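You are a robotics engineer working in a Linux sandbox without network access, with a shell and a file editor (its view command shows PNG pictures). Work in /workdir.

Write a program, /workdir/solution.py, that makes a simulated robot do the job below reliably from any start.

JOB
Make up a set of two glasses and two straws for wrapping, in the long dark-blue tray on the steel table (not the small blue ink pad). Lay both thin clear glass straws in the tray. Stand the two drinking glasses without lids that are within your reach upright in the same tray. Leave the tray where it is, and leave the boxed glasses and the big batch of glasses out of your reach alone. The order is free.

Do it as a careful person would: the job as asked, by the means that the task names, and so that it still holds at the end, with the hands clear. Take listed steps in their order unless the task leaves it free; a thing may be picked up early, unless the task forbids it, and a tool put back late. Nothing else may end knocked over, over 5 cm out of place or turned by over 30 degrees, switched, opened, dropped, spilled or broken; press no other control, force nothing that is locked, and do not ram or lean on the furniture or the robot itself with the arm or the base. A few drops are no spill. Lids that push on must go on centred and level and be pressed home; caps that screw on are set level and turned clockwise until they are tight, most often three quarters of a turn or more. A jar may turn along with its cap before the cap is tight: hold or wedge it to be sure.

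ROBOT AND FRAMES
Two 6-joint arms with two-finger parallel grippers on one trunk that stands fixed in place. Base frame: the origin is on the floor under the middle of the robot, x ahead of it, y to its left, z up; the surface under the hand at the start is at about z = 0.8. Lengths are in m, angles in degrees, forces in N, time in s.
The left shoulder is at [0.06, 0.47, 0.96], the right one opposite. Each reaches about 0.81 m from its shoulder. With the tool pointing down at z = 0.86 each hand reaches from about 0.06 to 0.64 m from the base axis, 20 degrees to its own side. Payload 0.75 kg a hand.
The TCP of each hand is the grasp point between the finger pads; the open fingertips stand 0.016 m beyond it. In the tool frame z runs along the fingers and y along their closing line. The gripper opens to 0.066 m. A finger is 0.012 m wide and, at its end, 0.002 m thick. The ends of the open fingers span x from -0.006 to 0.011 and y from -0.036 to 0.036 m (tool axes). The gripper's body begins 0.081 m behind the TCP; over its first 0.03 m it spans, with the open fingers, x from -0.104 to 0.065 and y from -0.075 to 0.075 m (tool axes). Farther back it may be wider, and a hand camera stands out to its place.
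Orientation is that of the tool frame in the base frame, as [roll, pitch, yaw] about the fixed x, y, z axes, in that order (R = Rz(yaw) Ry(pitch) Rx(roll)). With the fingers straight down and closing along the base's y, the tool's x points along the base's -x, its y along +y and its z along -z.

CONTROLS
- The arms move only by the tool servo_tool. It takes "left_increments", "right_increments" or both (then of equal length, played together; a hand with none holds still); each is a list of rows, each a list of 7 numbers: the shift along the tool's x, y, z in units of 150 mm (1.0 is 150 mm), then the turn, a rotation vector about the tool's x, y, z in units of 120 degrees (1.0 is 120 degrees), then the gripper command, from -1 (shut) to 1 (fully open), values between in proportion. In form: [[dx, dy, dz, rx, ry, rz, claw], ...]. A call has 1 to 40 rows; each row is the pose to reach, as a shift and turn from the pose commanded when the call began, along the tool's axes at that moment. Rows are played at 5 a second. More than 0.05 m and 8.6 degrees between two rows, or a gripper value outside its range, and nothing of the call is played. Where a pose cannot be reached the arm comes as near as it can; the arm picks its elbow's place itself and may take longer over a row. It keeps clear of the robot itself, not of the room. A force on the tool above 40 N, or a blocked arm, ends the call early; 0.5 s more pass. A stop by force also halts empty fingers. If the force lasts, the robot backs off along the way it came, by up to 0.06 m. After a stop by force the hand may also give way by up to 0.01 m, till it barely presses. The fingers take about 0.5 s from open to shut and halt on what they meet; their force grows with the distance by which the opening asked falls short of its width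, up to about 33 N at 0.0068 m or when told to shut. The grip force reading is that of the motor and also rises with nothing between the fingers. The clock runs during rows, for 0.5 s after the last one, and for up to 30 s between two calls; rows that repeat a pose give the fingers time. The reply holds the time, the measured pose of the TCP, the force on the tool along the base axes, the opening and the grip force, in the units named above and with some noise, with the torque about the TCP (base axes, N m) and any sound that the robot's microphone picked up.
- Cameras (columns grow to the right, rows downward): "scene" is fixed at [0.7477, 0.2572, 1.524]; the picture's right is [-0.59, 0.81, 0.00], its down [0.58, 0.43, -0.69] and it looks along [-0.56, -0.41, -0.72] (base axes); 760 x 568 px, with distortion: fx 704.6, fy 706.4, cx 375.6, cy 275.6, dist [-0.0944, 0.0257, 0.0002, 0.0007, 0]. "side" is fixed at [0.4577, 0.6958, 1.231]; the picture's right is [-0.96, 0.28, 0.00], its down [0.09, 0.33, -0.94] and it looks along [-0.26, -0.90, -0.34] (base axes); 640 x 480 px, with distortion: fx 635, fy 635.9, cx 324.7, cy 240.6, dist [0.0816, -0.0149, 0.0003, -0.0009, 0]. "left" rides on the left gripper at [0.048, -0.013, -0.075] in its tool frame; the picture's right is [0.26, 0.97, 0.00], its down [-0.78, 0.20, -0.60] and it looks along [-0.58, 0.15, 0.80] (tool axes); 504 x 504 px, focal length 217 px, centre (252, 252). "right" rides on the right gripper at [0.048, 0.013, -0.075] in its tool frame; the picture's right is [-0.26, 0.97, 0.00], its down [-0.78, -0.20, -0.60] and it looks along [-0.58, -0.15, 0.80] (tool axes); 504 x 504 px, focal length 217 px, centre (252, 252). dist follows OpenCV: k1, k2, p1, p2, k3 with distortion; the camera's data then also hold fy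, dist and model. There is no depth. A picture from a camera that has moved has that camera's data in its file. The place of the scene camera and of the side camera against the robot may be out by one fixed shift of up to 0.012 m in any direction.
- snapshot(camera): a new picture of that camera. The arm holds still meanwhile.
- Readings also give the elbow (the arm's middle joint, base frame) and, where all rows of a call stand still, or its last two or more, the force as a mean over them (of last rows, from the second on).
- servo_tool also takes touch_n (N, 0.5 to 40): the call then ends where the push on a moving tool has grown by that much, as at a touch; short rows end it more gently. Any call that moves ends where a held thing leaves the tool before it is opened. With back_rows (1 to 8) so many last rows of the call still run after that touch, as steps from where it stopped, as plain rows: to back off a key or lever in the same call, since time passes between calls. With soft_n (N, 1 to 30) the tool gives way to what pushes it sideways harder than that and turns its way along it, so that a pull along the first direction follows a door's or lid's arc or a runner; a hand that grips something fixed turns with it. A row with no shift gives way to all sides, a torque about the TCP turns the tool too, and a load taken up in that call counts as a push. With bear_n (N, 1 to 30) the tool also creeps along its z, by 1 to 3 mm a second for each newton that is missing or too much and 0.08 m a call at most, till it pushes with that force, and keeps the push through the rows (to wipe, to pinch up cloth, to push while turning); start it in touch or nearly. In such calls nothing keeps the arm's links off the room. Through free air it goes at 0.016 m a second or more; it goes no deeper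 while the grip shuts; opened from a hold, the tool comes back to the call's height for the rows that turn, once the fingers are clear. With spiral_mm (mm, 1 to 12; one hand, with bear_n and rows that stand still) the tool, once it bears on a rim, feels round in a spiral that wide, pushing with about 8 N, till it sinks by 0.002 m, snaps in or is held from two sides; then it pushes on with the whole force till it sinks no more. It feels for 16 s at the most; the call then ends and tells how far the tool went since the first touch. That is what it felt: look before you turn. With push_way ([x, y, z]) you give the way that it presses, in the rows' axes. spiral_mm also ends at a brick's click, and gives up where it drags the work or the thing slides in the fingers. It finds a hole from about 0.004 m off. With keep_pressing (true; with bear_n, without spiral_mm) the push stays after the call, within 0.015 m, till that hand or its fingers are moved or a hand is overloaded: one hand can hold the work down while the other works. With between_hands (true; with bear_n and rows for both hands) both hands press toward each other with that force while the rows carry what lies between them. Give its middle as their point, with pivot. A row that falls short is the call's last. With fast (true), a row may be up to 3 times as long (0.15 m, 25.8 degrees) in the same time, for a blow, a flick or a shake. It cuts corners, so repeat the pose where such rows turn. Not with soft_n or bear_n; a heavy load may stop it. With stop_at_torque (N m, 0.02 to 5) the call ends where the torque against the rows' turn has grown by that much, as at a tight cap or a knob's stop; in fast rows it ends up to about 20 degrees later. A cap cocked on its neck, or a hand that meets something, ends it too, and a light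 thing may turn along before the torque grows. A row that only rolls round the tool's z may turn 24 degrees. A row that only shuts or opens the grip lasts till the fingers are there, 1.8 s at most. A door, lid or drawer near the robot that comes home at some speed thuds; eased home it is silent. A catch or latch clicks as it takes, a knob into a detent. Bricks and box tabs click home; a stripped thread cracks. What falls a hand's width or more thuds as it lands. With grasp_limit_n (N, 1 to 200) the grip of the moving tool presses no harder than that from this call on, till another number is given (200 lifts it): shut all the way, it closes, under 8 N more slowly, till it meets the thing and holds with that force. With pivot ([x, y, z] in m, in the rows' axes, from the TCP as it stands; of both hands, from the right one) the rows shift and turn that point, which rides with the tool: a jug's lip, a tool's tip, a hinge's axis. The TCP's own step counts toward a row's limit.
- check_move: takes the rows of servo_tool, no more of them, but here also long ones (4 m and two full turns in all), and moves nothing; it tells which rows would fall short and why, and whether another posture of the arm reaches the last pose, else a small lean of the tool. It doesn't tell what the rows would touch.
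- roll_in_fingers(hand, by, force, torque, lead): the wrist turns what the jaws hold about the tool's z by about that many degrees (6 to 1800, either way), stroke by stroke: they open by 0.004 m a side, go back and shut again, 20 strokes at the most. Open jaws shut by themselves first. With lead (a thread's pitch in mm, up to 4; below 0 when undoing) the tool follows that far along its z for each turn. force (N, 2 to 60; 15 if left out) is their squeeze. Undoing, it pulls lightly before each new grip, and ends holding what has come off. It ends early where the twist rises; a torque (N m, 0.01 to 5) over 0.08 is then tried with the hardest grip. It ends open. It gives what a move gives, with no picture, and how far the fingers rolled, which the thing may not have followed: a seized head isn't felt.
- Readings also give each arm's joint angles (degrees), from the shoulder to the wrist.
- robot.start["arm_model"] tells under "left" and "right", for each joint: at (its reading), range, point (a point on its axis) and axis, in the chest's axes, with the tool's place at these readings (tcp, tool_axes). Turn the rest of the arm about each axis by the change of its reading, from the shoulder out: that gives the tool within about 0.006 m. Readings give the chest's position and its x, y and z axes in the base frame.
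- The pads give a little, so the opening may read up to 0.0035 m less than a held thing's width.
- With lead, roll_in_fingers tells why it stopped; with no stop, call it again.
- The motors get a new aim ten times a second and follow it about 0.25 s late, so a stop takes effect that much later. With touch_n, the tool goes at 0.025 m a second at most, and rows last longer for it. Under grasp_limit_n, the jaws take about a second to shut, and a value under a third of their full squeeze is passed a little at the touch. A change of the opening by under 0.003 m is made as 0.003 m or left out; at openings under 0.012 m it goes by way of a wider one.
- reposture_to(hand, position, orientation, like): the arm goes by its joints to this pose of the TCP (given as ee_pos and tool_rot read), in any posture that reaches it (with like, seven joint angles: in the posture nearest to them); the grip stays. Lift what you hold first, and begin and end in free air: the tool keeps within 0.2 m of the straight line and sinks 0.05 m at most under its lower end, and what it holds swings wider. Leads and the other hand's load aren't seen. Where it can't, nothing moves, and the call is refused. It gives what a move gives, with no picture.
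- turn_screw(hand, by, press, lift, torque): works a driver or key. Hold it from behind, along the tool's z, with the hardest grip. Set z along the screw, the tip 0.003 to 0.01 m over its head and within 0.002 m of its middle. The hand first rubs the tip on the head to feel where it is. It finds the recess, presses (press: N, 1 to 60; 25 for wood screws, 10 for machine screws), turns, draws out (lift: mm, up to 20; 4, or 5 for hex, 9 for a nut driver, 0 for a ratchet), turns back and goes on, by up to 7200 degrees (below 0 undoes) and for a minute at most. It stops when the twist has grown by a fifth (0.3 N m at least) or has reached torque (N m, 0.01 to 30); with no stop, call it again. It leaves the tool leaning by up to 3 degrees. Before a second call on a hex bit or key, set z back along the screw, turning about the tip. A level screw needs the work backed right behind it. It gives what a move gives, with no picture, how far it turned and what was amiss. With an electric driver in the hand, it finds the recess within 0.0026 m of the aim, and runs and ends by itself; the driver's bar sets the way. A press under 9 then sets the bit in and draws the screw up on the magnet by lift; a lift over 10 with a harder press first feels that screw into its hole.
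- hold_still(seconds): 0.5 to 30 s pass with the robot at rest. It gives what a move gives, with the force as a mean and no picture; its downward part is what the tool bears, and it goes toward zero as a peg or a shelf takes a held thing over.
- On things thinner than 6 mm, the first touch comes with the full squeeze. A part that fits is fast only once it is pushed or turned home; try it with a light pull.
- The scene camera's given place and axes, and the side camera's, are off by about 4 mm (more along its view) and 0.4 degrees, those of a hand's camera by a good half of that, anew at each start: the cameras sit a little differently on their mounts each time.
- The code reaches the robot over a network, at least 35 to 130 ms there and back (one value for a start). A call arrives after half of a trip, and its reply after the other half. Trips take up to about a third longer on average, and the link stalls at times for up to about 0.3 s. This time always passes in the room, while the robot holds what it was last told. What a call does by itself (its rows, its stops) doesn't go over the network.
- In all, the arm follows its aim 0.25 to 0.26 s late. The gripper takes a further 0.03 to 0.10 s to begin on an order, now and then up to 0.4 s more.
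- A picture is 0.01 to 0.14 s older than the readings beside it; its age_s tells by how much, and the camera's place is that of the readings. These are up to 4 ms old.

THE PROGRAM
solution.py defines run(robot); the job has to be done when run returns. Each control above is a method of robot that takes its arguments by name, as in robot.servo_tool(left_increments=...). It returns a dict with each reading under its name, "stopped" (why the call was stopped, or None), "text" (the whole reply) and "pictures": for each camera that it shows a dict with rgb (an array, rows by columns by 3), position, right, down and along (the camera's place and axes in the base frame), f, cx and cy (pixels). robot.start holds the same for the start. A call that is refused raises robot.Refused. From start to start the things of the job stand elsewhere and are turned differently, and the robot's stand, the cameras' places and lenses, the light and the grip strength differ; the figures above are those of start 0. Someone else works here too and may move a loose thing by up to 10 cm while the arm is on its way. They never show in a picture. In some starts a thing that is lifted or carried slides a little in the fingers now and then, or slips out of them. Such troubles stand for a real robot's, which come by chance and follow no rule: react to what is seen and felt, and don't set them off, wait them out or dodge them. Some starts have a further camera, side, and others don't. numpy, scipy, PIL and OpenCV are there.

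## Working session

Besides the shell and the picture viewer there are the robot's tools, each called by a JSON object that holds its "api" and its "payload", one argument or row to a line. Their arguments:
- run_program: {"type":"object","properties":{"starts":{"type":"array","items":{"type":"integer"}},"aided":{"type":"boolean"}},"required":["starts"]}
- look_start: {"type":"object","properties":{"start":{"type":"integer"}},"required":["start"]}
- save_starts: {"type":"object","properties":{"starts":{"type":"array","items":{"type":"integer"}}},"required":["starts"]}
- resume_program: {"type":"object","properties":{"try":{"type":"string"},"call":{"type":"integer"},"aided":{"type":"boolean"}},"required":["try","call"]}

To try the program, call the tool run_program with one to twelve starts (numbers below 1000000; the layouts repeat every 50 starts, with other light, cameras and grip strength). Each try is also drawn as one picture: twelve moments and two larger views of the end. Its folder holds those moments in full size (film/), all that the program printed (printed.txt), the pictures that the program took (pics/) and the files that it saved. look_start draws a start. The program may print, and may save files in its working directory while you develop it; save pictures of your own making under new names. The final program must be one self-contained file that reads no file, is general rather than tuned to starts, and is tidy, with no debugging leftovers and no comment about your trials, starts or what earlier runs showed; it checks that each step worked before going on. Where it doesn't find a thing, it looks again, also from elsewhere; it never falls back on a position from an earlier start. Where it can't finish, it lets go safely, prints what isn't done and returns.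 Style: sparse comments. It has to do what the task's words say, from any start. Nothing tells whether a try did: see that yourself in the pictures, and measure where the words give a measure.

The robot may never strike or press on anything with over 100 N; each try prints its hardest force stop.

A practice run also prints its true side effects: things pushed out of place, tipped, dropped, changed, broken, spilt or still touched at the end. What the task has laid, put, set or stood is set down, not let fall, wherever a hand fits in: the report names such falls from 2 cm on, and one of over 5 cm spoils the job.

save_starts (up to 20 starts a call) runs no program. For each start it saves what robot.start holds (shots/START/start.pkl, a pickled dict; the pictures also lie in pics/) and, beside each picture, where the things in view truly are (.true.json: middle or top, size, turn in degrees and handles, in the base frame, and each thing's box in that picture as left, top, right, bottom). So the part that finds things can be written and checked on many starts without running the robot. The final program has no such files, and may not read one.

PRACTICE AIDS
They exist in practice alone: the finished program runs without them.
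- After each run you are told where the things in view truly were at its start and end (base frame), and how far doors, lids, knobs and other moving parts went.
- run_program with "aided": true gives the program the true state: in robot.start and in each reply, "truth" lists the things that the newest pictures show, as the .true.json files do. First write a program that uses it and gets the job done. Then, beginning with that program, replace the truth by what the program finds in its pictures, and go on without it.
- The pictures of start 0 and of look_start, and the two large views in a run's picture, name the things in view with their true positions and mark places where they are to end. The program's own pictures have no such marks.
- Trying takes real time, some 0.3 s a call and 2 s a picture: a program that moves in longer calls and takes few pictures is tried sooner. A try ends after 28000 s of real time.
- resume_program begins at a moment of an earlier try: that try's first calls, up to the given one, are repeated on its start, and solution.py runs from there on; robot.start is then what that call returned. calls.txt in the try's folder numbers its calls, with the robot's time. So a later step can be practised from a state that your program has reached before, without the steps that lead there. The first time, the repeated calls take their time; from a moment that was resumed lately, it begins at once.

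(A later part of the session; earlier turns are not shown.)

View /workdir/dev/sheet.jpg

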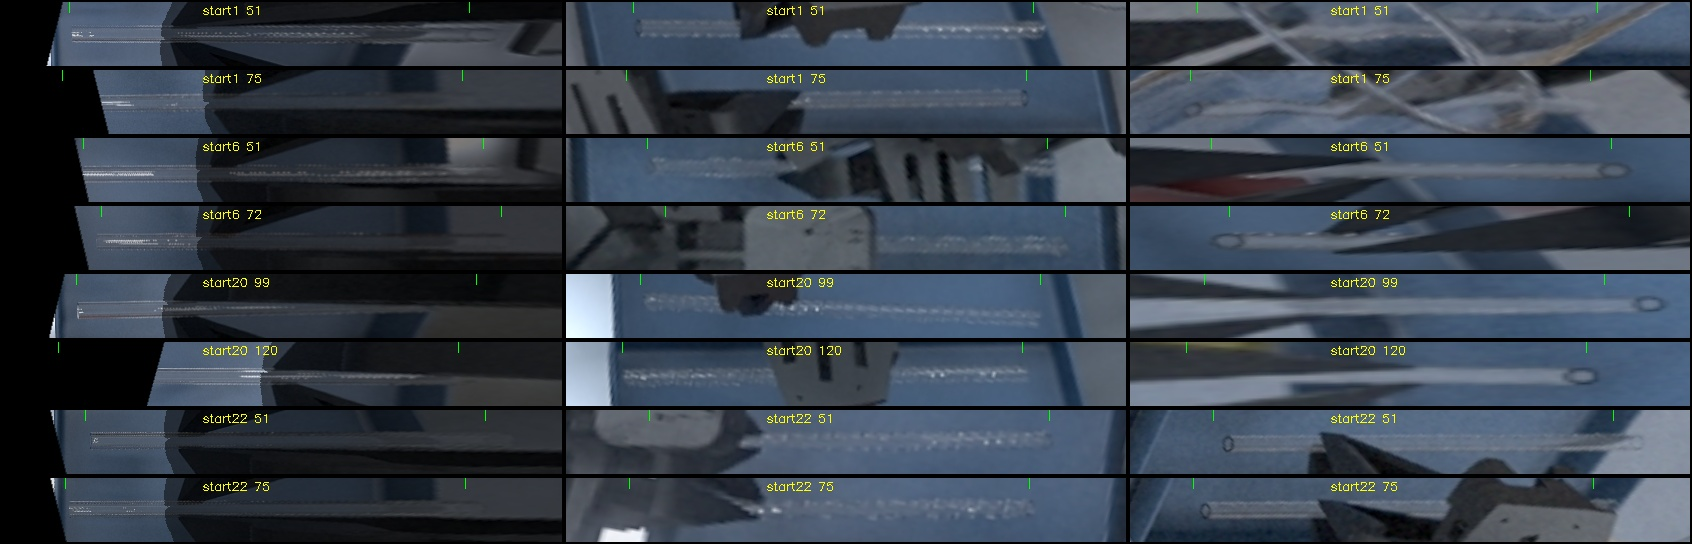

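```bash
cd /workdir && ls -la src dev runs | head -100 && wc -l src/*.py && cat src/a_core.py src/b_views.py
```

```text
dev:
total 90880
drwxr-xr-x 2 agent agent     4096 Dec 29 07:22 .
drwxr-xr-x 9 agent agent     4096 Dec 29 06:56 ..
-rw-r--r-- 1 agent agent      674 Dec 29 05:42 ba.py
-rw-r--r-- 1 agent agent     4020 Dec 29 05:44 base.py
-rw-r--r-- 1 agent agent      209 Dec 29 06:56 build.sh
-rw-r--r-- 1 agent agent     2778 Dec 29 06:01 cal.py
-rw-r--r-- 1 agent agent      364 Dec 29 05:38 common.py
-rw-r--r-- 1 agent agent   125157 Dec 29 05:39 crop.jpg
-rw-r--r-- 1 agent agent      733 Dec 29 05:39 crop.py
-rw-r--r-- 1 agent agent     2788 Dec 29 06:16 design.py
-rw-r--r-- 1 agent agent     1913 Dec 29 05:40 exp1.py
-rw-r--r-- 1 agent agent     1389 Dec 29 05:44 exp2.py
-rw-r--r-- 1 agent agent     5224 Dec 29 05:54 exp3.py
-rw-r--r-- 1 agent agent     1626 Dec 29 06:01 exp4.py
-rw-r--r-- 1 agent agent     1086 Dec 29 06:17 exp5.py
-rw-r--r-- 1 agent agent     1008 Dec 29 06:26 exp6.py
-rw-r--r-- 1 agent agent     1185 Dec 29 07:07 exp7.py
-rw-r--r-- 1 agent agent      950 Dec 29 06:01 expbase.py
-rw-r--r-- 1 agent agent      234 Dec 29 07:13 extra.py
-rw-r--r-- 1 agent agent      873 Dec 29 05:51 fing.py
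-rw-r--r-- 1 agent agent     1162 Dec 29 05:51 fing2.py
-rw-r--r-- 1 agent agent     2025 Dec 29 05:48 fit.py
-rw-r--r-- 1 agent agent     1548 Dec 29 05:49 fit2.py
-rw-r--r-- 1 agent agent     1932 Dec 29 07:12 fr.py
-rw-r--r-- 1 agent agent     1026 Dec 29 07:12 fr2.py
-rw-r--r-- 1 agent agent     1442 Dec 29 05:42 geo.py
-rw-r--r-- 1 agent agent      689 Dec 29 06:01 getcal.py
-rw-r--r-- 1 agent agent     1459 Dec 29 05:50 lag.py
-rw-r--r-- 1 agent agent      708 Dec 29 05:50 lag2.py
-rw-r--r-- 1 agent agent     1229 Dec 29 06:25 lag3.py
-rw-r--r-- 1 agent agent     1716 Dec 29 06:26 lag4.py
-rw-r--r-- 1 agent agent      824 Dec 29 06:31 lag5.py
-rw-r--r-- 1 agent agent      508 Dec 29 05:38 lay.py
-rw-r--r-- 1 agent agent   107269 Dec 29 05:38 lay0.png
-rw-r--r-- 1 agent agent   107301 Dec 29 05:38 lay1.png
-rw-r--r-- 1 agent agent     1443 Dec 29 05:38 lay2.py
-rw-r--r-- 1 agent agent     1606 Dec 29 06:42 lib.py
-rw-r--r-- 1 agent agent      652 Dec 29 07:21 ph.py
-rw-r--r-- 1 agent agent      364 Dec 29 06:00 pics.py
-rw-r--r-- 1 agent agent     1451 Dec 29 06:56 probe.py
-rw-r--r-- 1 agent agent      967 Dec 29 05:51 prof.py
-rw-r--r-- 1 agent agent     1015 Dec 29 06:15 reach.py
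-rw-r--r-- 1 agent agent     4300 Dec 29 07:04 rep.py
-rw-r--r-- 1 agent agent     5112 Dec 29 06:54 s.txt
-rw-r--r-- 1 agent agent   464381 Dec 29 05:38 scene0.jpg
-rw-r--r-- 1 agent agent   502038 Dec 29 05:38 scene1.jpg
-rw-r--r-- 1 agent agent   511738 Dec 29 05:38 scene2.jpg
-rw-r--r-- 1 agent agent   469057 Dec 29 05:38 scene3.jpg
-rw-r--r-- 1 agent agent     4576 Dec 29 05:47 sfm.py
-rw-r--r-- 1 agent agent 29930309 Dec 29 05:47 sfm_004_start1.pkl
-rw-r--r-- 1 agent agent 29928664 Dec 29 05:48 sfm_004_start2.pkl
-rw-r--r-- 1 agent agent 29921497 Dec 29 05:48 sfm_004_start3.pkl
-rw-r--r-- 1 agent agent   226736 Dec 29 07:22 sheet.jpg
-rw-r--r-- 1 agent agent     1246 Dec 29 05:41 sheet.py
-rw-r--r-- 1 agent agent   265186 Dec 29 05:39 side.jpg
-rw-r--r-- 1 agent agent     1655 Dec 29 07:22 st.py
-rw-r--r-- 1 agent agent      166 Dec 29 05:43 t.py
-rw-r--r-- 1 agent agent      871 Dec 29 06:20 t_cal.py
-rw-r--r-- 1 agent agent      913 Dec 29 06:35 t_dim.py
-rw-r--r-- 1 agent agent      848 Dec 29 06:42 t_find.py
-rw-r--r-- 1 agent agent      603 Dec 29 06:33 t_find2.py
-rw-r--r-- 1 agent agent      808 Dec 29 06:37 t_glass.py
-rw-r--r-- 1 agent agent     1923 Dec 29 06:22 t_line.py
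-rw-r--r-- 1 agent agent      548 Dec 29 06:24 t_line2.py
-rw-r--r-- 1 agent agent     2515 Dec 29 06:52 t_plan.py
-rw-r--r-- 1 agent agent     1295 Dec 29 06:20 t_shape.py
-rw-r--r-- 1 agent agent      885 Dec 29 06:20 t_shape2.py
-rw-r--r-- 1 agent agent      771 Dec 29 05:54 tap.py
-rw-r--r-- 1 agent agent      645 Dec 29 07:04 vt.py
-rw-r--r-- 1 agent agent   219357 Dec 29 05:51 z.jpg
-rw-r--r-- 1 agent agent      540 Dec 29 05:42 z.py

runs:
total 116
drwxr-xr-x 29 agent agent 4096 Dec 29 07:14 .
drwxr-xr-x  9 agent agent 4096 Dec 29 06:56 ..
drwxr-xr-x  4 agent agent 4096 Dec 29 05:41 003_start4
drwxr-xr-x  4 agent agent 4096 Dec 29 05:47 004_start1
drwxr-xr-x  4 agent agent 4096 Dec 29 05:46 004_start2
drwxr-xr-x  4 agent agent 4096 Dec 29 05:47 004_start3
drwxr-xr-x  4 agent agent 4096 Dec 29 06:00 005_start4
drwxr-xr-x  4 agent agent 4096 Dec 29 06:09 006_start1
drwxr-xr-x  4 agent agent 4096 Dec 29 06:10 006_start4
drwxr-xr-x  4 agent agent 4096 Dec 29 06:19 007_start0
drwxr-xr-x  4 agent agent 4096 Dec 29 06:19 007_start10
drwxr-xr-x  4 agent agent 4096 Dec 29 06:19 007_start16
drwxr-xr-x  4 agent agent 4096 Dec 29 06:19 007_start17
drwxr-xr-x  4 agent agent 4096 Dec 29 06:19 007_start20
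drwxr-xr-x  4 agent agent 4096 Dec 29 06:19 007_start25
drwxr-xr-x  4 agent agent 4096 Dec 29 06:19 007_start31
drwxr-xr-x  4 agent agent 4096 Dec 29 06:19 007_start35
drwxr-xr-x  4 agent agent 4096 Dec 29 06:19 007_start5
drwxr-xr-x  4 agent agent 4096 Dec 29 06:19 007_start6
drwxr-xr-x  4 agent agent 4096 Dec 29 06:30 008_start10
drwxr-xr-x  4 agent agent 4096 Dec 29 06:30 008_start6
drwxr-xr-x  4 agent agent 4096 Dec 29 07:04 009_start1
drwxr-xr-x  4 agent agent 4096 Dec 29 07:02 009_start22
drwxr-xr-x  4 agent agent 4096 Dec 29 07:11 010_start1
  129 src/a_core.py
  227 src/b_views.py
   80 src/c_calib.py
  190 src/d_find.py
  130 src/m_motion.py
  225 src/p_plan.py
  300 src/r_job.py
 1281 total
"""Lays two glass straws in the blue tray and stands two glasses between them."""
import itertools
from collections import namedtuple
from functools import cached_property

import cv2
import numpy as np
from scipy.spatial.transform import Rotation

HANDS = ("left", "right")
UP = np.array([0.0, 0.0, 1.0])
TABLE = 0.8
FLOOR = TABLE + 0.004
TRAY_HALF, TRAY_INNER, TRAY_TOP = np.array([0.1195, 0.0595]), np.array([0.114, 0.054]), 0.022
TRAY_HEIGHT, TRAY_CORNER, TRAY_DRAFT = 0.02, 0.008, 0.0025
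STRAW_HALF, STRAW_R = 0.1, 0.004
GLASS_R, RIM_R, RIM_BEAD, GLASS_HEIGHT = 0.0355, 0.0325, 0.0012, 0.147
FULL_OPENING = 0.066


# ---------------------------------------------------------------- geometry

def unit(v):
    return v / np.maximum(np.linalg.norm(v, axis=-1, keepdims=True), 1e-12)


def heading(angle):
    return np.array([np.cos(angle), np.sin(angle), 0.0])


def rot_x(a):
    return np.array([[1, 0, 0], [0, np.cos(a), -np.sin(a)], [0, np.sin(a), np.cos(a)]])


def rot_y(a):
    return np.array([[np.cos(a), 0, np.sin(a)], [0, 1, 0], [-np.sin(a), 0, np.cos(a)]])


def rot_z(a):
    return np.array([[np.cos(a), -np.sin(a), 0], [np.sin(a), np.cos(a), 0], [0, 0, 1]])


def rotation(vector):
    return cv2.Rodrigues(np.array(vector, float))[0]


def rotation_vector(R):
    return Rotation.from_matrix(R).as_rotvec()


def wrap(angle, period=2 * np.pi):
    return (angle + period / 2) % period - period / 2


def pose(position, R=np.eye(3)):
    T = np.eye(4)
    T[:3, :3], T[:3, 3] = R, position
    return T


def nudge(x):
    return pose(x[:3], rotation(x[3:]))


def carried(T, points):
    return points @ T[:3, :3].T + T[:3, 3]


def within(T, points):
    return (points - T[:3, 3]) @ T[:3, :3]


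def shifted(T, by):
    return pose(T[:3, 3] + by, T[:3, :3])


def pointing_down(yaw, pitch=0.0, roll=0.0):
    """Tool axes with the camera facing yaw; pitch leans the fingers that way, roll to its left."""
    return rot_z(yaw) @ rot_x(roll) @ rot_y(np.pi - pitch)


def read_pose(reply, hand):
    R = Rotation.from_euler("xyz", reply[hand + "_tool_rot"], degrees=True).as_matrix()
    return pose(reply[hand + "_ee_pos"], R)


def camera_pose(picture):
    u, _, v = np.linalg.svd(np.array([picture["right"], picture["down"], picture["along"]], float).T)
    return pose(picture["position"], u @ v)


class Chain:
    """One arm: base turn, shoulder, elbow and a spherical wrist."""

    def __init__(self, start, hand):
        model = start["arm_model"][hand]
        shoulder, elbow, wrist = np.array(model["point"])[[1, 3, 5]]
        self.shoulder = shoulder + start["chest position"]
        self.upper = np.linalg.norm(elbow - shoulder)
        self.fore = np.linalg.norm(wrist - elbow)
        self.hand = np.linalg.norm(model["tcp"] - wrist)

    def links(self, q):
        """Points on the joints' axes, the axes and the tool's pose."""
        base = rot_z(q[0])
        fore = base @ rot_y(q[1] + q[2])
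        elbow = self.shoulder + self.upper * (base @ rot_y(q[1]))[:, 2]
        wrist = elbow + self.fore * fore[:, 2]
        fork = fore @ rot_z(q[3])
        tool = fork @ rot_y(q[4]) @ rot_z(q[5])
        points = np.array([self.shoulder, self.shoulder, elbow, wrist, wrist, wrist])
        axes = np.array([UP, base[:, 1], base[:, 1], fore[:, 2], fork[:, 1], tool[:, 2]])
        return points, axes, pose(wrist + self.hand * tool[:, 2], tool)

    def tool(self, q):
        return self.links(q)[2]

    def joints(self, T):
        """Joint angles for a tool pose; out of reach, the elbow comes out straight."""
        w = T[:3, 3] - self.hand * T[:3, 2] - self.shoulder
        bend = np.arccos(np.clip((w @ w - self.upper ** 2 - self.fore ** 2) / (2 * self.upper * self.fore), -1, 1))
        turn = np.arctan2(w[1], w[0])
        lean = np.arctan2(np.hypot(w[0], w[1]), w[2])
        lean -= np.arctan2(self.fore * np.sin(bend), self.upper + self.fore * np.cos(bend))
        R = (rot_z(turn) @ rot_y(lean + bend)).T @ T[:3, :3]
        return np.array([turn, lean, bend, np.arctan2(R[1, 2], R[0, 2]),
                         np.arccos(np.clip(R[2, 2], -1, 1)), np.arctan2(R[2, 1], -R[2, 0])])


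# ---------------------------------------------------------------- pictures

# One finger as boxes (x from, x to, thickness, z) whose hull hides part of the hand camera's picture.
FINGER = ((-0.003, 0.013, 0.004, 0.018), (-0.006, 0.023, 0.026, -0.026), (-0.014, 0.026, 0.05, -0.075))


def finger_corners(side, opening):
    return np.array([[x, side * (opening / 2 + y), z]
                     for x0, x1, thick, z in FINGER for x in (x0, x1) for y in (-0.002, thick)])


def smooth(image, sigma):
    return cv2.GaussianBlur(image, (0, 0), sigma)


def gradient(image):
    return (cv2.Sobel(image, -1, 1, 0) + 1j * cv2.Sobel(image, -1, 0, 1)) / 8


def ridge_filter(angle, length=4.5):
    y, x = np.mgrid[-11:12, -11:12]
    along, across = x * np.cos(angle) + y * np.sin(angle), y * np.cos(angle) - x * np.sin(angle)
    window = np.exp(-0.5 * (along / length) ** 2 - 0.5 * across ** 2)
    kernel = window * (np.average(across ** 2, weights=window) - across ** 2)
    return (kernel / np.linalg.norm(kernel)).astype(np.float32)


def channels(z):
    return np.stack([z.real, z.imag], -1).astype(np.float32)


class View:
    """A picture with its lens; T is the best estimate of the camera's pose."""

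    def __init__(self, name, picture):
        self.name = name
        self.given = self.T = camera_pose(picture)
        self.focal = np.array([picture["f"], picture.get("fy", picture["f"])])
        self.centre = np.array([picture["cx"], picture["cy"]]) - 0.5
        self.dist = picture.get("dist")
        self.rgb = rgb = np.asarray(picture["rgb"])[..., :3].astype(np.float32)
        self.grey = rgb.mean(2)
        soft = smooth(rgb, 0.8) + 8
        self.blue = np.log(soft[..., 2] / soft[..., 0])
        self.blue -= np.clip(np.median(self.blue[self.grey > 60]) if (self.grey > 60).any() else 0, -0.1, 0.3)
        green = np.log(soft[..., 1] / soft[..., 0])
        self.tray_colour = (self.blue > 0.3) & (green > 0.33 * self.blue) & (green < 0.95 * self.blue)
        self.clear = np.ones(self.grey.shape, np.uint8)
        self.clear[:3] = self.clear[-3:] = self.clear[:, :3] = self.clear[:, -3:] = 0

    @property
    def eye(self):
        return self.T[:3, 3]

    def noise(self, energy):
        plain = (self.clear > 0) & (self.grey > 35) & (self.grey < 225)
        return float(np.median(energy[plain])) + 0.05 if plain.any() else 1.0

    @cached_property
    def lines(self):
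        """Fine lines, as vectors at twice their normals' angles; steps and grain count little."""
        detail = self.grey - cv2.medianBlur(self.grey.astype(np.uint8), 7)
        angles = np.arange(12) * np.pi / 12
        power = np.stack([cv2.filter2D(detail, -1, ridge_filter(a)) ** 2 for a in angles], -1)
        steps = smooth(np.abs(gradient(smooth(self.grey, 2) - smooth(self.grey, 5))) ** 2, 2)
        total = smooth(power.sum(-1), 1.2) + 1.5 * self.noise(power.sum(-1)) + 150 * steps
        return smooth(power @ channels(-np.exp(2j * angles)), 1.2) / total[..., None]

    @cached_property
    def edges(self):
        """Edges of any contrast, in the same form."""
        slope = gradient(smooth(self.grey, 0.7))
        energy = np.abs(slope) ** 2
        scale = (smooth(energy, 2.5) + 4 * self.noise(energy)) * np.sqrt(1 + energy / smooth(energy + 1e-3, 2.5))
        return channels(slope * slope / scale) * self.clear[..., None]

    def project(self, points, T=None):
        T = self.T if T is None else T
        c = within(T, points)
        xy = c[..., :2] / np.maximum(c[..., 2:], 1e-3)
        if self.dist is not None:
            k1, k2, p1, p2, k3 = self.dist
            x, y = xy[..., 0], xy[..., 1]
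            r = np.minimum(x * x + y * y, 1.0)
            xy = np.stack([x * k + 2 * p1 * x * y + p2 * (r + 2 * x * x),
                           y * k + 2 * p2 * x * y + p1 * (r + 2 * y * y)], -1)
        return np.clip(xy * self.focal + self.centre, -2e4, 2e4)

    def hide(self, corners, T=None, margin=0):
        hull = cv2.convexHull(self.project(corners, T).round().astype(np.int32))
        cv2.fillConvexPoly(self.clear, hull, 0)
        cv2.polylines(self.clear, [hull], True, 0, 1 + 2 * margin)

    def sees(self, uv):
        return sample(self.clear, uv) > 0

    def across(self, points, tangents, T=None):
        """Pixels of the points of an edge and the edge's normals in the picture."""
        uv = self.project(points, T)
        t = unit(self.project(points + 1e-4 * tangents, T) - uv)
        return uv, np.stack([-t[..., 1], t[..., 0]], -1)

    def slopes(self, points, normals):
        """Pixels along the normals per metre that the points move."""
        steps = self.project(points[:, None] + 1e-5 * np.eye(3)) - self.project(points)[:, None]
        return np.einsum("nij,nj->ni", steps, normals) * 1e5


def sample(image, uv):
    flat = uv.reshape(-1, 2).astype(np.float32)
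    width = 1024
    grid = np.zeros((len(flat) // width + 1, width, 2), np.float32)
    grid.reshape(-1, 2)[:len(flat)] = flat
    values = cv2.remap(image, grid, None, cv2.INTER_LINEAR)
    return values.reshape((-1,) + image.shape[2:])[:len(flat)].reshape(uv.shape[:-1] + image.shape[2:])


def sample_complex(image, uv):
    return sample(image, uv) @ np.array([1, 1j], np.complex64)


def strongest_step(view, image, uv, normals, reach):
    """Where the image rises most steeply along each normal: the pixel, and the rise there."""
    steps = np.arange(-reach - 1, reach + 1.01, 0.5)
    along = np.stack([normals[:, 1], -normals[:, 0]], -1)
    line = uv[:, None] + steps[:, None] * normals[:, None]
    values = sum(sample(image, line + k * along[:, None]) for k in (-1.5, 0, 1.5)) / 3
    seen = view.sees(line)
    rise = (values[:, 4:] - values[:, :-4]) * (seen[:, 4:] & seen[:, :-4])
    best = np.clip(rise.argmax(1), 1, rise.shape[1] - 2)
    rows = np.arange(len(uv))
    a, b, c = (rise[rows, best + k] for k in (-1, 0, 1))
    peak = (b >= a) & (b >= c) & (a != 0) & (c != 0) & seen[:, len(steps) // 2]
    offset = steps[best + 2] + 0.25 * np.clip((a - c) / np.minimum(a - 2 * b + c, -1e-6), -1, 1)
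    return uv + offset[:, None] * normals, b * peak


# ---------------------------------------------------------------- the tray

def flat_pose(x, y, yaw, z=TABLE):
    return pose([x, y, z], rot_z(yaw))


def tray_outline(eye):
    """Points of the tray's silhouette from an eye, all in the tray's frame, with outward normals."""
    inner = TRAY_HALF - TRAY_CORNER
    points, normals = [], []
    for axis, side in itertools.product((0, 1), (-1, 1)):
        along = np.linspace(-1, 1, int(inner[1 - axis] / 0.003)) * inner[1 - axis]
        wall = np.zeros((len(along), 3))
        wall[:, 1 - axis] = along
        foot = TRAY_HALF[axis] - TRAY_DRAFT
        faces_eye = side * eye[axis] > foot + TRAY_DRAFT * eye[2] / TRAY_HEIGHT
        wall[:, axis] = side * (foot if faces_eye else TRAY_HALF[axis])
        wall[:, 2] = 0.0 if faces_eye else TRAY_HEIGHT
        points.append(wall)
        normals.append(np.tile(side * np.eye(3)[axis], (len(along), 1)))
    return np.concatenate(points), np.concatenate(normals)


def tray_edges(view, tray, reach):
    """Matches the tray's outline in a view: points in the tray's frame, pixels, normals."""
    local, outward = tray_outline(within(tray, view.eye))
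    points, outward = carried(tray, local), outward @ tray[:3, :3].T
    uv, normals = view.across(points, np.cross(outward, UP))
    normals *= np.sign(np.sum((view.project(points + 1e-3 * outward) - uv) * normals, 1))[:, None]
    found, rise = strongest_step(view, -view.blue, uv, normals, reach)
    good = (rise > 0.1) & (sample(view.blue, found - 2.5 * normals) > 0.25)
    sharp, rise = strongest_step(view, view.rgb[..., 0], found, normals, 1.5)
    found[rise > 8] = sharp[rise > 8]
    return local[good], found[good], normals[good]


def hide_walls(view, tray):
    """Masks the tray's rim and what it covers, since the rim looks much like a straw."""
    for axis, side in itertools.product((0, 1), (-1, 1)):
        marks = np.linspace(-1, 1, 7) * TRAY_HALF[1 - axis]
        for ends in zip(marks, marks[1:]):
            wall = np.array([[side * (TRAY_HALF[axis] - inset), end, z] for end in ends
                             for inset, z in ((0.002, 0), (0, TRAY_TOP), (0.003, TRAY_TOP))])
            wall = carried(tray, wall[:, [axis, 1 - axis, 2]])
            if within(view.T, wall)[:, 2].min() > 0.02:
                view.hide(wall, margin=2)


def ground_grid(step, x_range=(0.12, 0.72), y_range=(-0.45, 0.55)):
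    x, y = np.meshgrid(np.arange(*x_range, step), np.arange(*y_range, step), indexing="ij")
    return np.stack([x, y, np.full(x.shape, TABLE)], -1)


def find_tray(views):
    """Rough pose of the tray-sized patch of tray colour, or None."""
    step = 0.005
    grid = ground_grid(step) + [0, 0, TRAY_HEIGHT / 2]
    votes, looks = 0.0, 0.3
    for view in views:
        uv = view.project(grid)
        seen = view.sees(uv)
        votes, looks = votes + seen * sample(view.tray_colour.astype(np.float32), uv), looks + seen
    share = (votes / looks).astype(np.float32)
    offsets = np.stack(np.meshgrid(*[np.arange(-34, 35) * step] * 2, indexing="ij"), -1)
    best = (0.25, None)
    for yaw in np.radians(np.arange(0, 180, 3)):
        outside = (np.abs(offsets @ rot_z(yaw)[:2, :2]) - TRAY_HALF).max(-1)
        inside, ring = outside < 0.002, (outside > 0.004) & (outside < 0.03)
        score = cv2.filter2D(share, -1, inside / inside.sum() - 0.5 * ring / ring.sum(), borderType=cv2.BORDER_CONSTANT)
        if score.max() > best[0]:
            best = (score.max(), flat_pose(*grid.reshape(-1, 3)[score.argmax(), :2], yaw))
    return best[1]


def edge_rows(view, points, found, normals):
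    """Misses in pixels and their slopes against a shift and turn (about the origin) of the points."""
    slopes = view.slopes(points, normals)
    return np.sum((view.project(points) - found) * normals, 1), np.c_[slopes, np.cross(points, slopes)]


def twists(points, axes):
    return np.c_[np.cross(points, axes), axes].T


def frame_twists(T):
    """Base-frame twists of small shifts along and turns about a frame's own axes."""
    return np.c_[np.r_[T[:3, :3], np.zeros((3, 3))], twists(T[:3, 3], T[:3, :3].T)]
```

```bash
cd /workdir && cat src/c_calib.py src/d_find.py
```

```text
# ---------------------------------------------------------------- calibration

JOINT_SPREAD = np.radians([1.2, 0.7, 0.7, 3.5, 2.0, 2.5])
MOUNT_SPREAD = np.r_[[0.002] * 3, np.radians([0.3] * 3)]
STAND_SPREAD = np.r_[[0.009] * 3, np.radians([0.5] * 3)]
VIEW_SPREAD = np.r_[[0.0004] * 3, np.radians([0.08] * 3)]


class Rig:
    """What is known of the arms' joint offsets and of how the cameras sit."""

    def __init__(self, start):
        self.chain = {hand: Chain(start, hand) for hand in HANDS}
        self.mount = {hand: np.linalg.inv(read_pose(start, hand)) @ camera_pose(start["pictures"][hand])
                      for hand in HANDS}
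        self.offset = {hand: np.zeros(6) for hand in HANDS}
        self.slip = {name: np.zeros(6) for name in start["pictures"]}

    def view(self, name, picture, opening=FULL_OPENING):
        view = View(name, picture)
        if name in HANDS:
            view.q = self.chain[name].joints(view.given @ np.linalg.inv(self.mount[name]))
            for side in (-1, 1):
                view.hide(finger_corners(side, opening), self.mount[name])
        self.place(view)
        return view

    def camera_on(self, hand):
        return self.mount[hand] @ nudge(self.slip[hand])

    def place(self, view):
        if view.name in HANDS:
            view.tool = self.chain[view.name].tool(view.q + self.offset[view.name])
            view.T = view.tool @ self.camera_on(view.name)
        else:
            view.T = view.given @ nudge(self.slip[view.name])

    def fit(self, views, rough, learn=False, reaches=(24, 20, 14, 9, 6, 4, 3, 3)):
        """Fits the tray, and with learn the rig, to the tray's outline; gives it and the share that agrees."""
        names = list(self.slip)
        known = np.array([*self.offset.values(), *self.slip.values()]) * (not learn)
        doubt = [JOINT_SPREAD] * 2 + [MOUNT_SPREAD if name in HANDS else STAND_SPREAD for name in names]
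        spread = np.r_[0.03, 0.03, 0.3, np.ravel(doubt) * (1 if learn else 1e-6),
                       np.tile(VIEW_SPREAD * (1 if learn else 2), len(views))]
        x = np.zeros(len(spread))
        blocks, columns = x[3:].reshape(-1, 6), np.arange(3, len(x)).reshape(-1, 6)

        def apply():
            self.offset = dict(zip(HANDS, known[:2] + blocks[:2]))
            self.slip = dict(zip(names, known[2:] + blocks[2:len(known)]))
            for view, own in zip(views, blocks[-len(views):]):
                self.place(view)
                view.T = view.T @ nudge(own)
            return rough @ flat_pose(*x[:3], 0)

        tray = apply()
        for reach in reaches:
            matches = [tray_edges(view, tray, reach) for view in views]
            for _ in range(3):
                H, g = np.diag(spread ** -2.0), x / spread ** 2
                agreed = 0
                for view, own, (local, found, normals) in zip(views, columns[-len(views):], matches):
                    miss, rows = edge_rows(view, carried(tray, local), found, normals)
                    agreed += np.sum(np.abs(miss) < 1.2)
                    used = [np.arange(3), columns[2 + names.index(view.name)], own]
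                    moves = [frame_twists(tray)[:, [0, 1, 5]], -frame_twists(view.T), -frame_twists(view.T)]
                    if view.name in HANDS:
                        points, axes, _ = self.chain[view.name].links(view.q + self.offset[view.name])
                        used.append(columns[HANDS.index(view.name)])
                        moves.append(-twists(points, axes))
                    used, J = np.concatenate(used), rows @ np.hstack(moves)
                    weight = (3 / reach) ** 2 / (1 + (miss / (reach / 4)) ** 2) ** 2
                    H[np.ix_(used, used)] += J.T @ (J * weight[:, None])
                    g[used] += J.T @ (weight * miss)
                x -= np.linalg.solve(H, g)
                tray = apply()
        in_sight = sum(v.sees(v.project(carried(tray, tray_outline(within(tray, v.eye))[0]))).sum() for v in views)
        return tray, agreed / (in_sight + 5)


# ---------------------------------------------------------------- straws and glasses

def best_fit(score, candidates, rounds=6):
    """The best of the candidate rows, improved by ever closer trials around the leaders."""
    random = np.random.default_rng(0)
    for _ in range(rounds):
        values = np.concatenate([score(candidates[k:k + 3000]) for k in range(0, len(candidates), 3000)])
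        leaders = candidates[np.argsort(-values)[:24]]
        steps = random.normal(size=(400, len(leaders))) @ (leaders - leaders.mean(0)) / len(leaders) ** 0.5
        candidates = np.r_[leaders, leaders[random.integers(6, size=400)] + steps * random.uniform(0, 1, (400, 1))]
    return leaders[0], values.max()


def lattice(*axes):
    return np.stack(np.meshgrid(*axes, indexing="ij"), -1).reshape(-1, len(axes))


def around(centre, reach, count):
    return centre + np.random.default_rng(0).uniform(-1, 1, (count, len(reach))) * reach


class Chart:
    """What several views show of a level patch, on a grid in the patch's frame."""

    def __init__(self, views, frame, half, step=0.0015):
        self.frame, self.half, self.step = frame, np.array(half), step
        self.xy = np.stack(np.meshgrid(*[np.arange(-h, h, step) for h in half]), -1)
        self.points = carried(frame, np.dstack([self.xy, np.zeros(self.xy.shape[:2])]))
        lines, weight, tint, grey, looks = 0, 0, 0, 0, 1e-3
        for view in views:
            uv = view.project(self.points)
            found, bright = sample_complex(view.lines, uv), sample(view.grey, uv)
            normal = np.stack([np.cos(np.angle(found) / 2), np.sin(np.angle(found) / 2)], -1)
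            down, right = (np.sum(np.gradient(uv, axis=k) * normal, -1) * (0.001 / step) for k in (0, 1))
            sharp = view.sees(uv) * (bright < 240) * np.minimum(np.hypot(right, down), 1)
            lines = lines - sharp * np.abs(found) * np.exp(2j * np.arctan2(down, right))
            weight, tint = weight + sharp, tint + sharp * sample(view.blue, uv)
            grey, looks = grey + view.sees(uv) * bright, looks + view.sees(uv)
        self.grey = grey / looks
        self.tint = smooth((tint / (weight + 1e-3)).astype(np.float32), 1.5)
        self.known = (weight / (weight + 0.3)).astype(np.float32)
        self.lines = channels(lines / (weight + 0.3))

    def ignore(self, mask):
        self.known[mask] = self.lines[mask] = 0

    @cached_property
    def busy(self):
        """Where stains, crumbs and opaque things change the brightness or the colour."""
        shade = np.abs(gradient(smooth(np.log(self.grey + 10), 1.2)))
        busy = (shade > 0.045) | (np.abs(gradient(self.tint)) > 0.007)
        return cv2.morphologyEx(busy.astype(np.uint8), cv2.MORPH_CLOSE, np.ones((9, 9), np.uint8)) > 0

    def inside(self, frame, half):
        return (np.abs(within(frame, self.points)[..., :2]) < half).all(-1)

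    def evidence(self, spots, directions):
        """How strongly lines run in these directions at these spots (both complex), and how well that is known."""
        uv = (channels(spots) + self.half) / self.step
        return (sample_complex(self.lines, uv) * np.conj(directions) ** 2).real, sample(self.known, uv)

    def straw_profile(self, rows, along, across):
        direction = np.exp(1j * rows[:, 2, None, None])
        spots = (rows[:, 0] + 1j * rows[:, 1])[:, None, None] + direction * (along[:, None] + 1j * np.array(across))
        return self.evidence(spots, direction)

    def straw(self, candidates, limits=np.inf):
        """The likeliest straw (x, y, angle): its pose, the strength of its lines and the share of it in sight."""
        along = np.arange(-0.1225, 0.125, 0.005)
        on = np.abs(along) < STRAW_HALF

        def excess(rows):
            lines, known = self.straw_profile(rows, along, (-0.003, 0, 0.003, -0.011, 0.011))
            return lines[..., :3].mean(-1) - np.maximum(lines[..., 3:], 0).mean(-1), known[..., 1]

        def score(rows):
            lines, known = excess(rows)
            gain = np.minimum(lines, 0.5) - 0.12 * known
            stray = np.sum((rows / limits) ** 2, 1) * 0.1 + 100 * (np.abs(rows) > limits).any(1)
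            return gain[:, on].sum(1) - np.maximum(gain[:, ~on], 0).sum(1) - stray

        if len(candidates) > 3000:
            quick = np.concatenate([self.straw_profile(part, along[on][1::3], (0,))[0].sum((1, 2))
                                    for part in np.array_split(candidates, 20)])
            candidates = candidates[np.argsort(-quick)[:3000]]
        row, _ = best_fit(score, candidates)
        lines, known = (v[0, on] for v in excess(row[None]))
        return self.frame @ flat_pose(*row, 0), lines.sum() / (known.sum() + 3), known.mean()

    def ring(self, candidates, radius):
        """The likeliest ring (x, y): its middle and the strength of its lines."""
        spokes = np.exp(2j * np.pi * np.arange(36) / 36)

        def score(rows):
            lines, known = self.evidence((rows @ [1, 1j])[:, None] + radius * spokes, 1j * spokes)
            return lines.sum(1) / (known.sum(1) + 6)

        row, strength = best_fit(score, candidates, 3)
        return carried(self.frame, np.r_[row, 0]), strength


WORK_MIDDLE, WORK_HALF = (0.41, 0.04), (0.26, 0.36)


def work_chart(views, z):
    return Chart(views, flat_pose(*WORK_MIDDLE, 0, z), WORK_HALF)


def table_front(chart):
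    rise = np.median(chart.grey[:, 6:] - chart.grey[:, :-6], 0)[:110]
    return chart.points[0, rise.argmax() + 3, 0]


def find_straws(chart, tray, count):
    """Poses of the likeliest straws, with their strengths."""
    chart.ignore((smooth(chart.busy.astype(np.float32), 1.5) > 0.15) & ~chart.inside(tray, TRAY_HALF))
    chart.ignore(chart.points[..., 0] < table_front(chart) + 0.005)
    candidates = lattice(*[np.arange(-h + 0.04, h - 0.04, 0.005) for h in chart.half], np.radians(np.arange(0, 180, 4)))
    found = []
    for _ in range(count):
        straw, strength, share = chart.straw(candidates)
        found.append((straw, strength * min(1, share / 0.5)))
        chart.ignore(chart.inside(straw, (STRAW_HALF + 0.005, 0.009)))
    return found


def refit_straw(views, straw, reach, turn):
    """A straw near a guess, in the guess's own plane: pose, strength and share in sight."""
    chart = Chart(views, straw, (0.13 + reach[0], 0.02 + reach[1] + 0.1 * turn), 0.001)
    return chart.straw(around(0, (*reach, turn), 3000), (*reach, turn))


def find_glasses(chart, count):
    """Middles of the likeliest rims, with their strengths."""
    candidates = lattice(*[np.arange(-h + 0.03, h - 0.03, 0.003) for h in chart.half])
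    found = []
    for _ in range(count):
        found.append(chart.ring(candidates, RIM_R))
        chart.ignore(np.linalg.norm(chart.points - found[-1][0], axis=-1) < GLASS_R + 0.004)
    return found


def edge_strength(field, uv, normals):
    return (sample_complex(field, uv) * (normals @ [1, -1j]) ** 2).real


def glass_outline(rims, axes, eye):
    """For many glasses at once: points and tangents of the rim and of the outline, and how far that stands out."""
    rims, axes = rims[:, None], axes[:, None]
    off = eye - rims - np.sum((eye - rims) * axes, -1, keepdims=True) * axes
    near, far = unit(off), np.linalg.norm(off, axis=-1, keepdims=True)
    beside = np.cross(axes, near)

    def spoke(angle):
        return near * np.cos(angle) + beside * np.sin(angle)

    ring = spoke(np.linspace(-np.pi, np.pi, 60, endpoint=False)[:, None])
    grazing = np.arccos(np.minimum(GLASS_R / far, 1))
    foot = spoke(grazing * np.linspace(-1, 1, 12)[:, None])
    depths = np.tile(np.linspace(0.04, 0.135, 7), 2)[:, None]
    sides = spoke(grazing * np.repeat([-1, 1], 7)[:, None])
    body = rims + np.concatenate([GLASS_R * foot - (GLASS_HEIGHT - 0.004) * axes, GLASS_R * sides - depths * axes], 1)
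    tangents = np.concatenate([np.cross(axes, foot), axes + 0 * sides], 1)
    return (rims + RIM_R * ring, np.cross(axes, ring)), (body, tangents), np.clip(4 * far[:, 0, 0] / GLASS_R - 4.4, 0, 1)


def fit_glass(sights, rim, axis, reach, lean):
    """The glass near a guess in (view, camera pose) pairs: middle of the rim, axis, and strength of the rim."""
    tips = np.linalg.svd(axis[None])[2][1:]
    spread = np.r_[reach, lean, lean]

    def outline_score(rows, fields, bead):
        ring_sum, body_sum, seen = 0, 0, 0
        for (view, T), field in zip(sights, fields):
            ring, body, distinct = glass_outline(rim + rows[:, :3], unit(axis + rows[:, 3:] @ tips), T[:3, 3])
            uv, normals = view.across(*ring, T)
            width = bead * view.focal[0] / np.linalg.norm(ring[0] - T[:3, 3], axis=-1, keepdims=True)
            ring_sum += sum(edge_strength(field, uv + k * width * normals, normals) for k in (-1, 1)).mean(1) / 2
            seen += view.sees(uv).mean(1)
            body_sum += distinct * edge_strength(field, *view.across(*body, T)).mean(1)
        return (ring_sum + 0.5 * body_sum) / len(sights), ring_sum / (seen + 0.1)

    rows = np.r_[around(0, spread, 2500), around(0, spread / 4, 500)]
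    for blur, bead, shrink in ((5, 0, (0.003, 0.04)), (2, RIM_BEAD, (0.001, 0.025)), (0.6, RIM_BEAD, (0, 0))):
        fields = [smooth(view.edges, blur) for view, _ in sights]
        row, _ = best_fit(lambda r: outline_score(r, fields, bead)[0] - 0.01 * np.sum((r / spread) ** 2, 1), rows)
        rows = around(row, np.minimum(np.repeat(shrink, (3, 2)), spread), 1000)
    return rim + row[:3], unit(axis + row[3:] @ tips), outline_score(row[None], fields, RIM_BEAD)[1][0]
```

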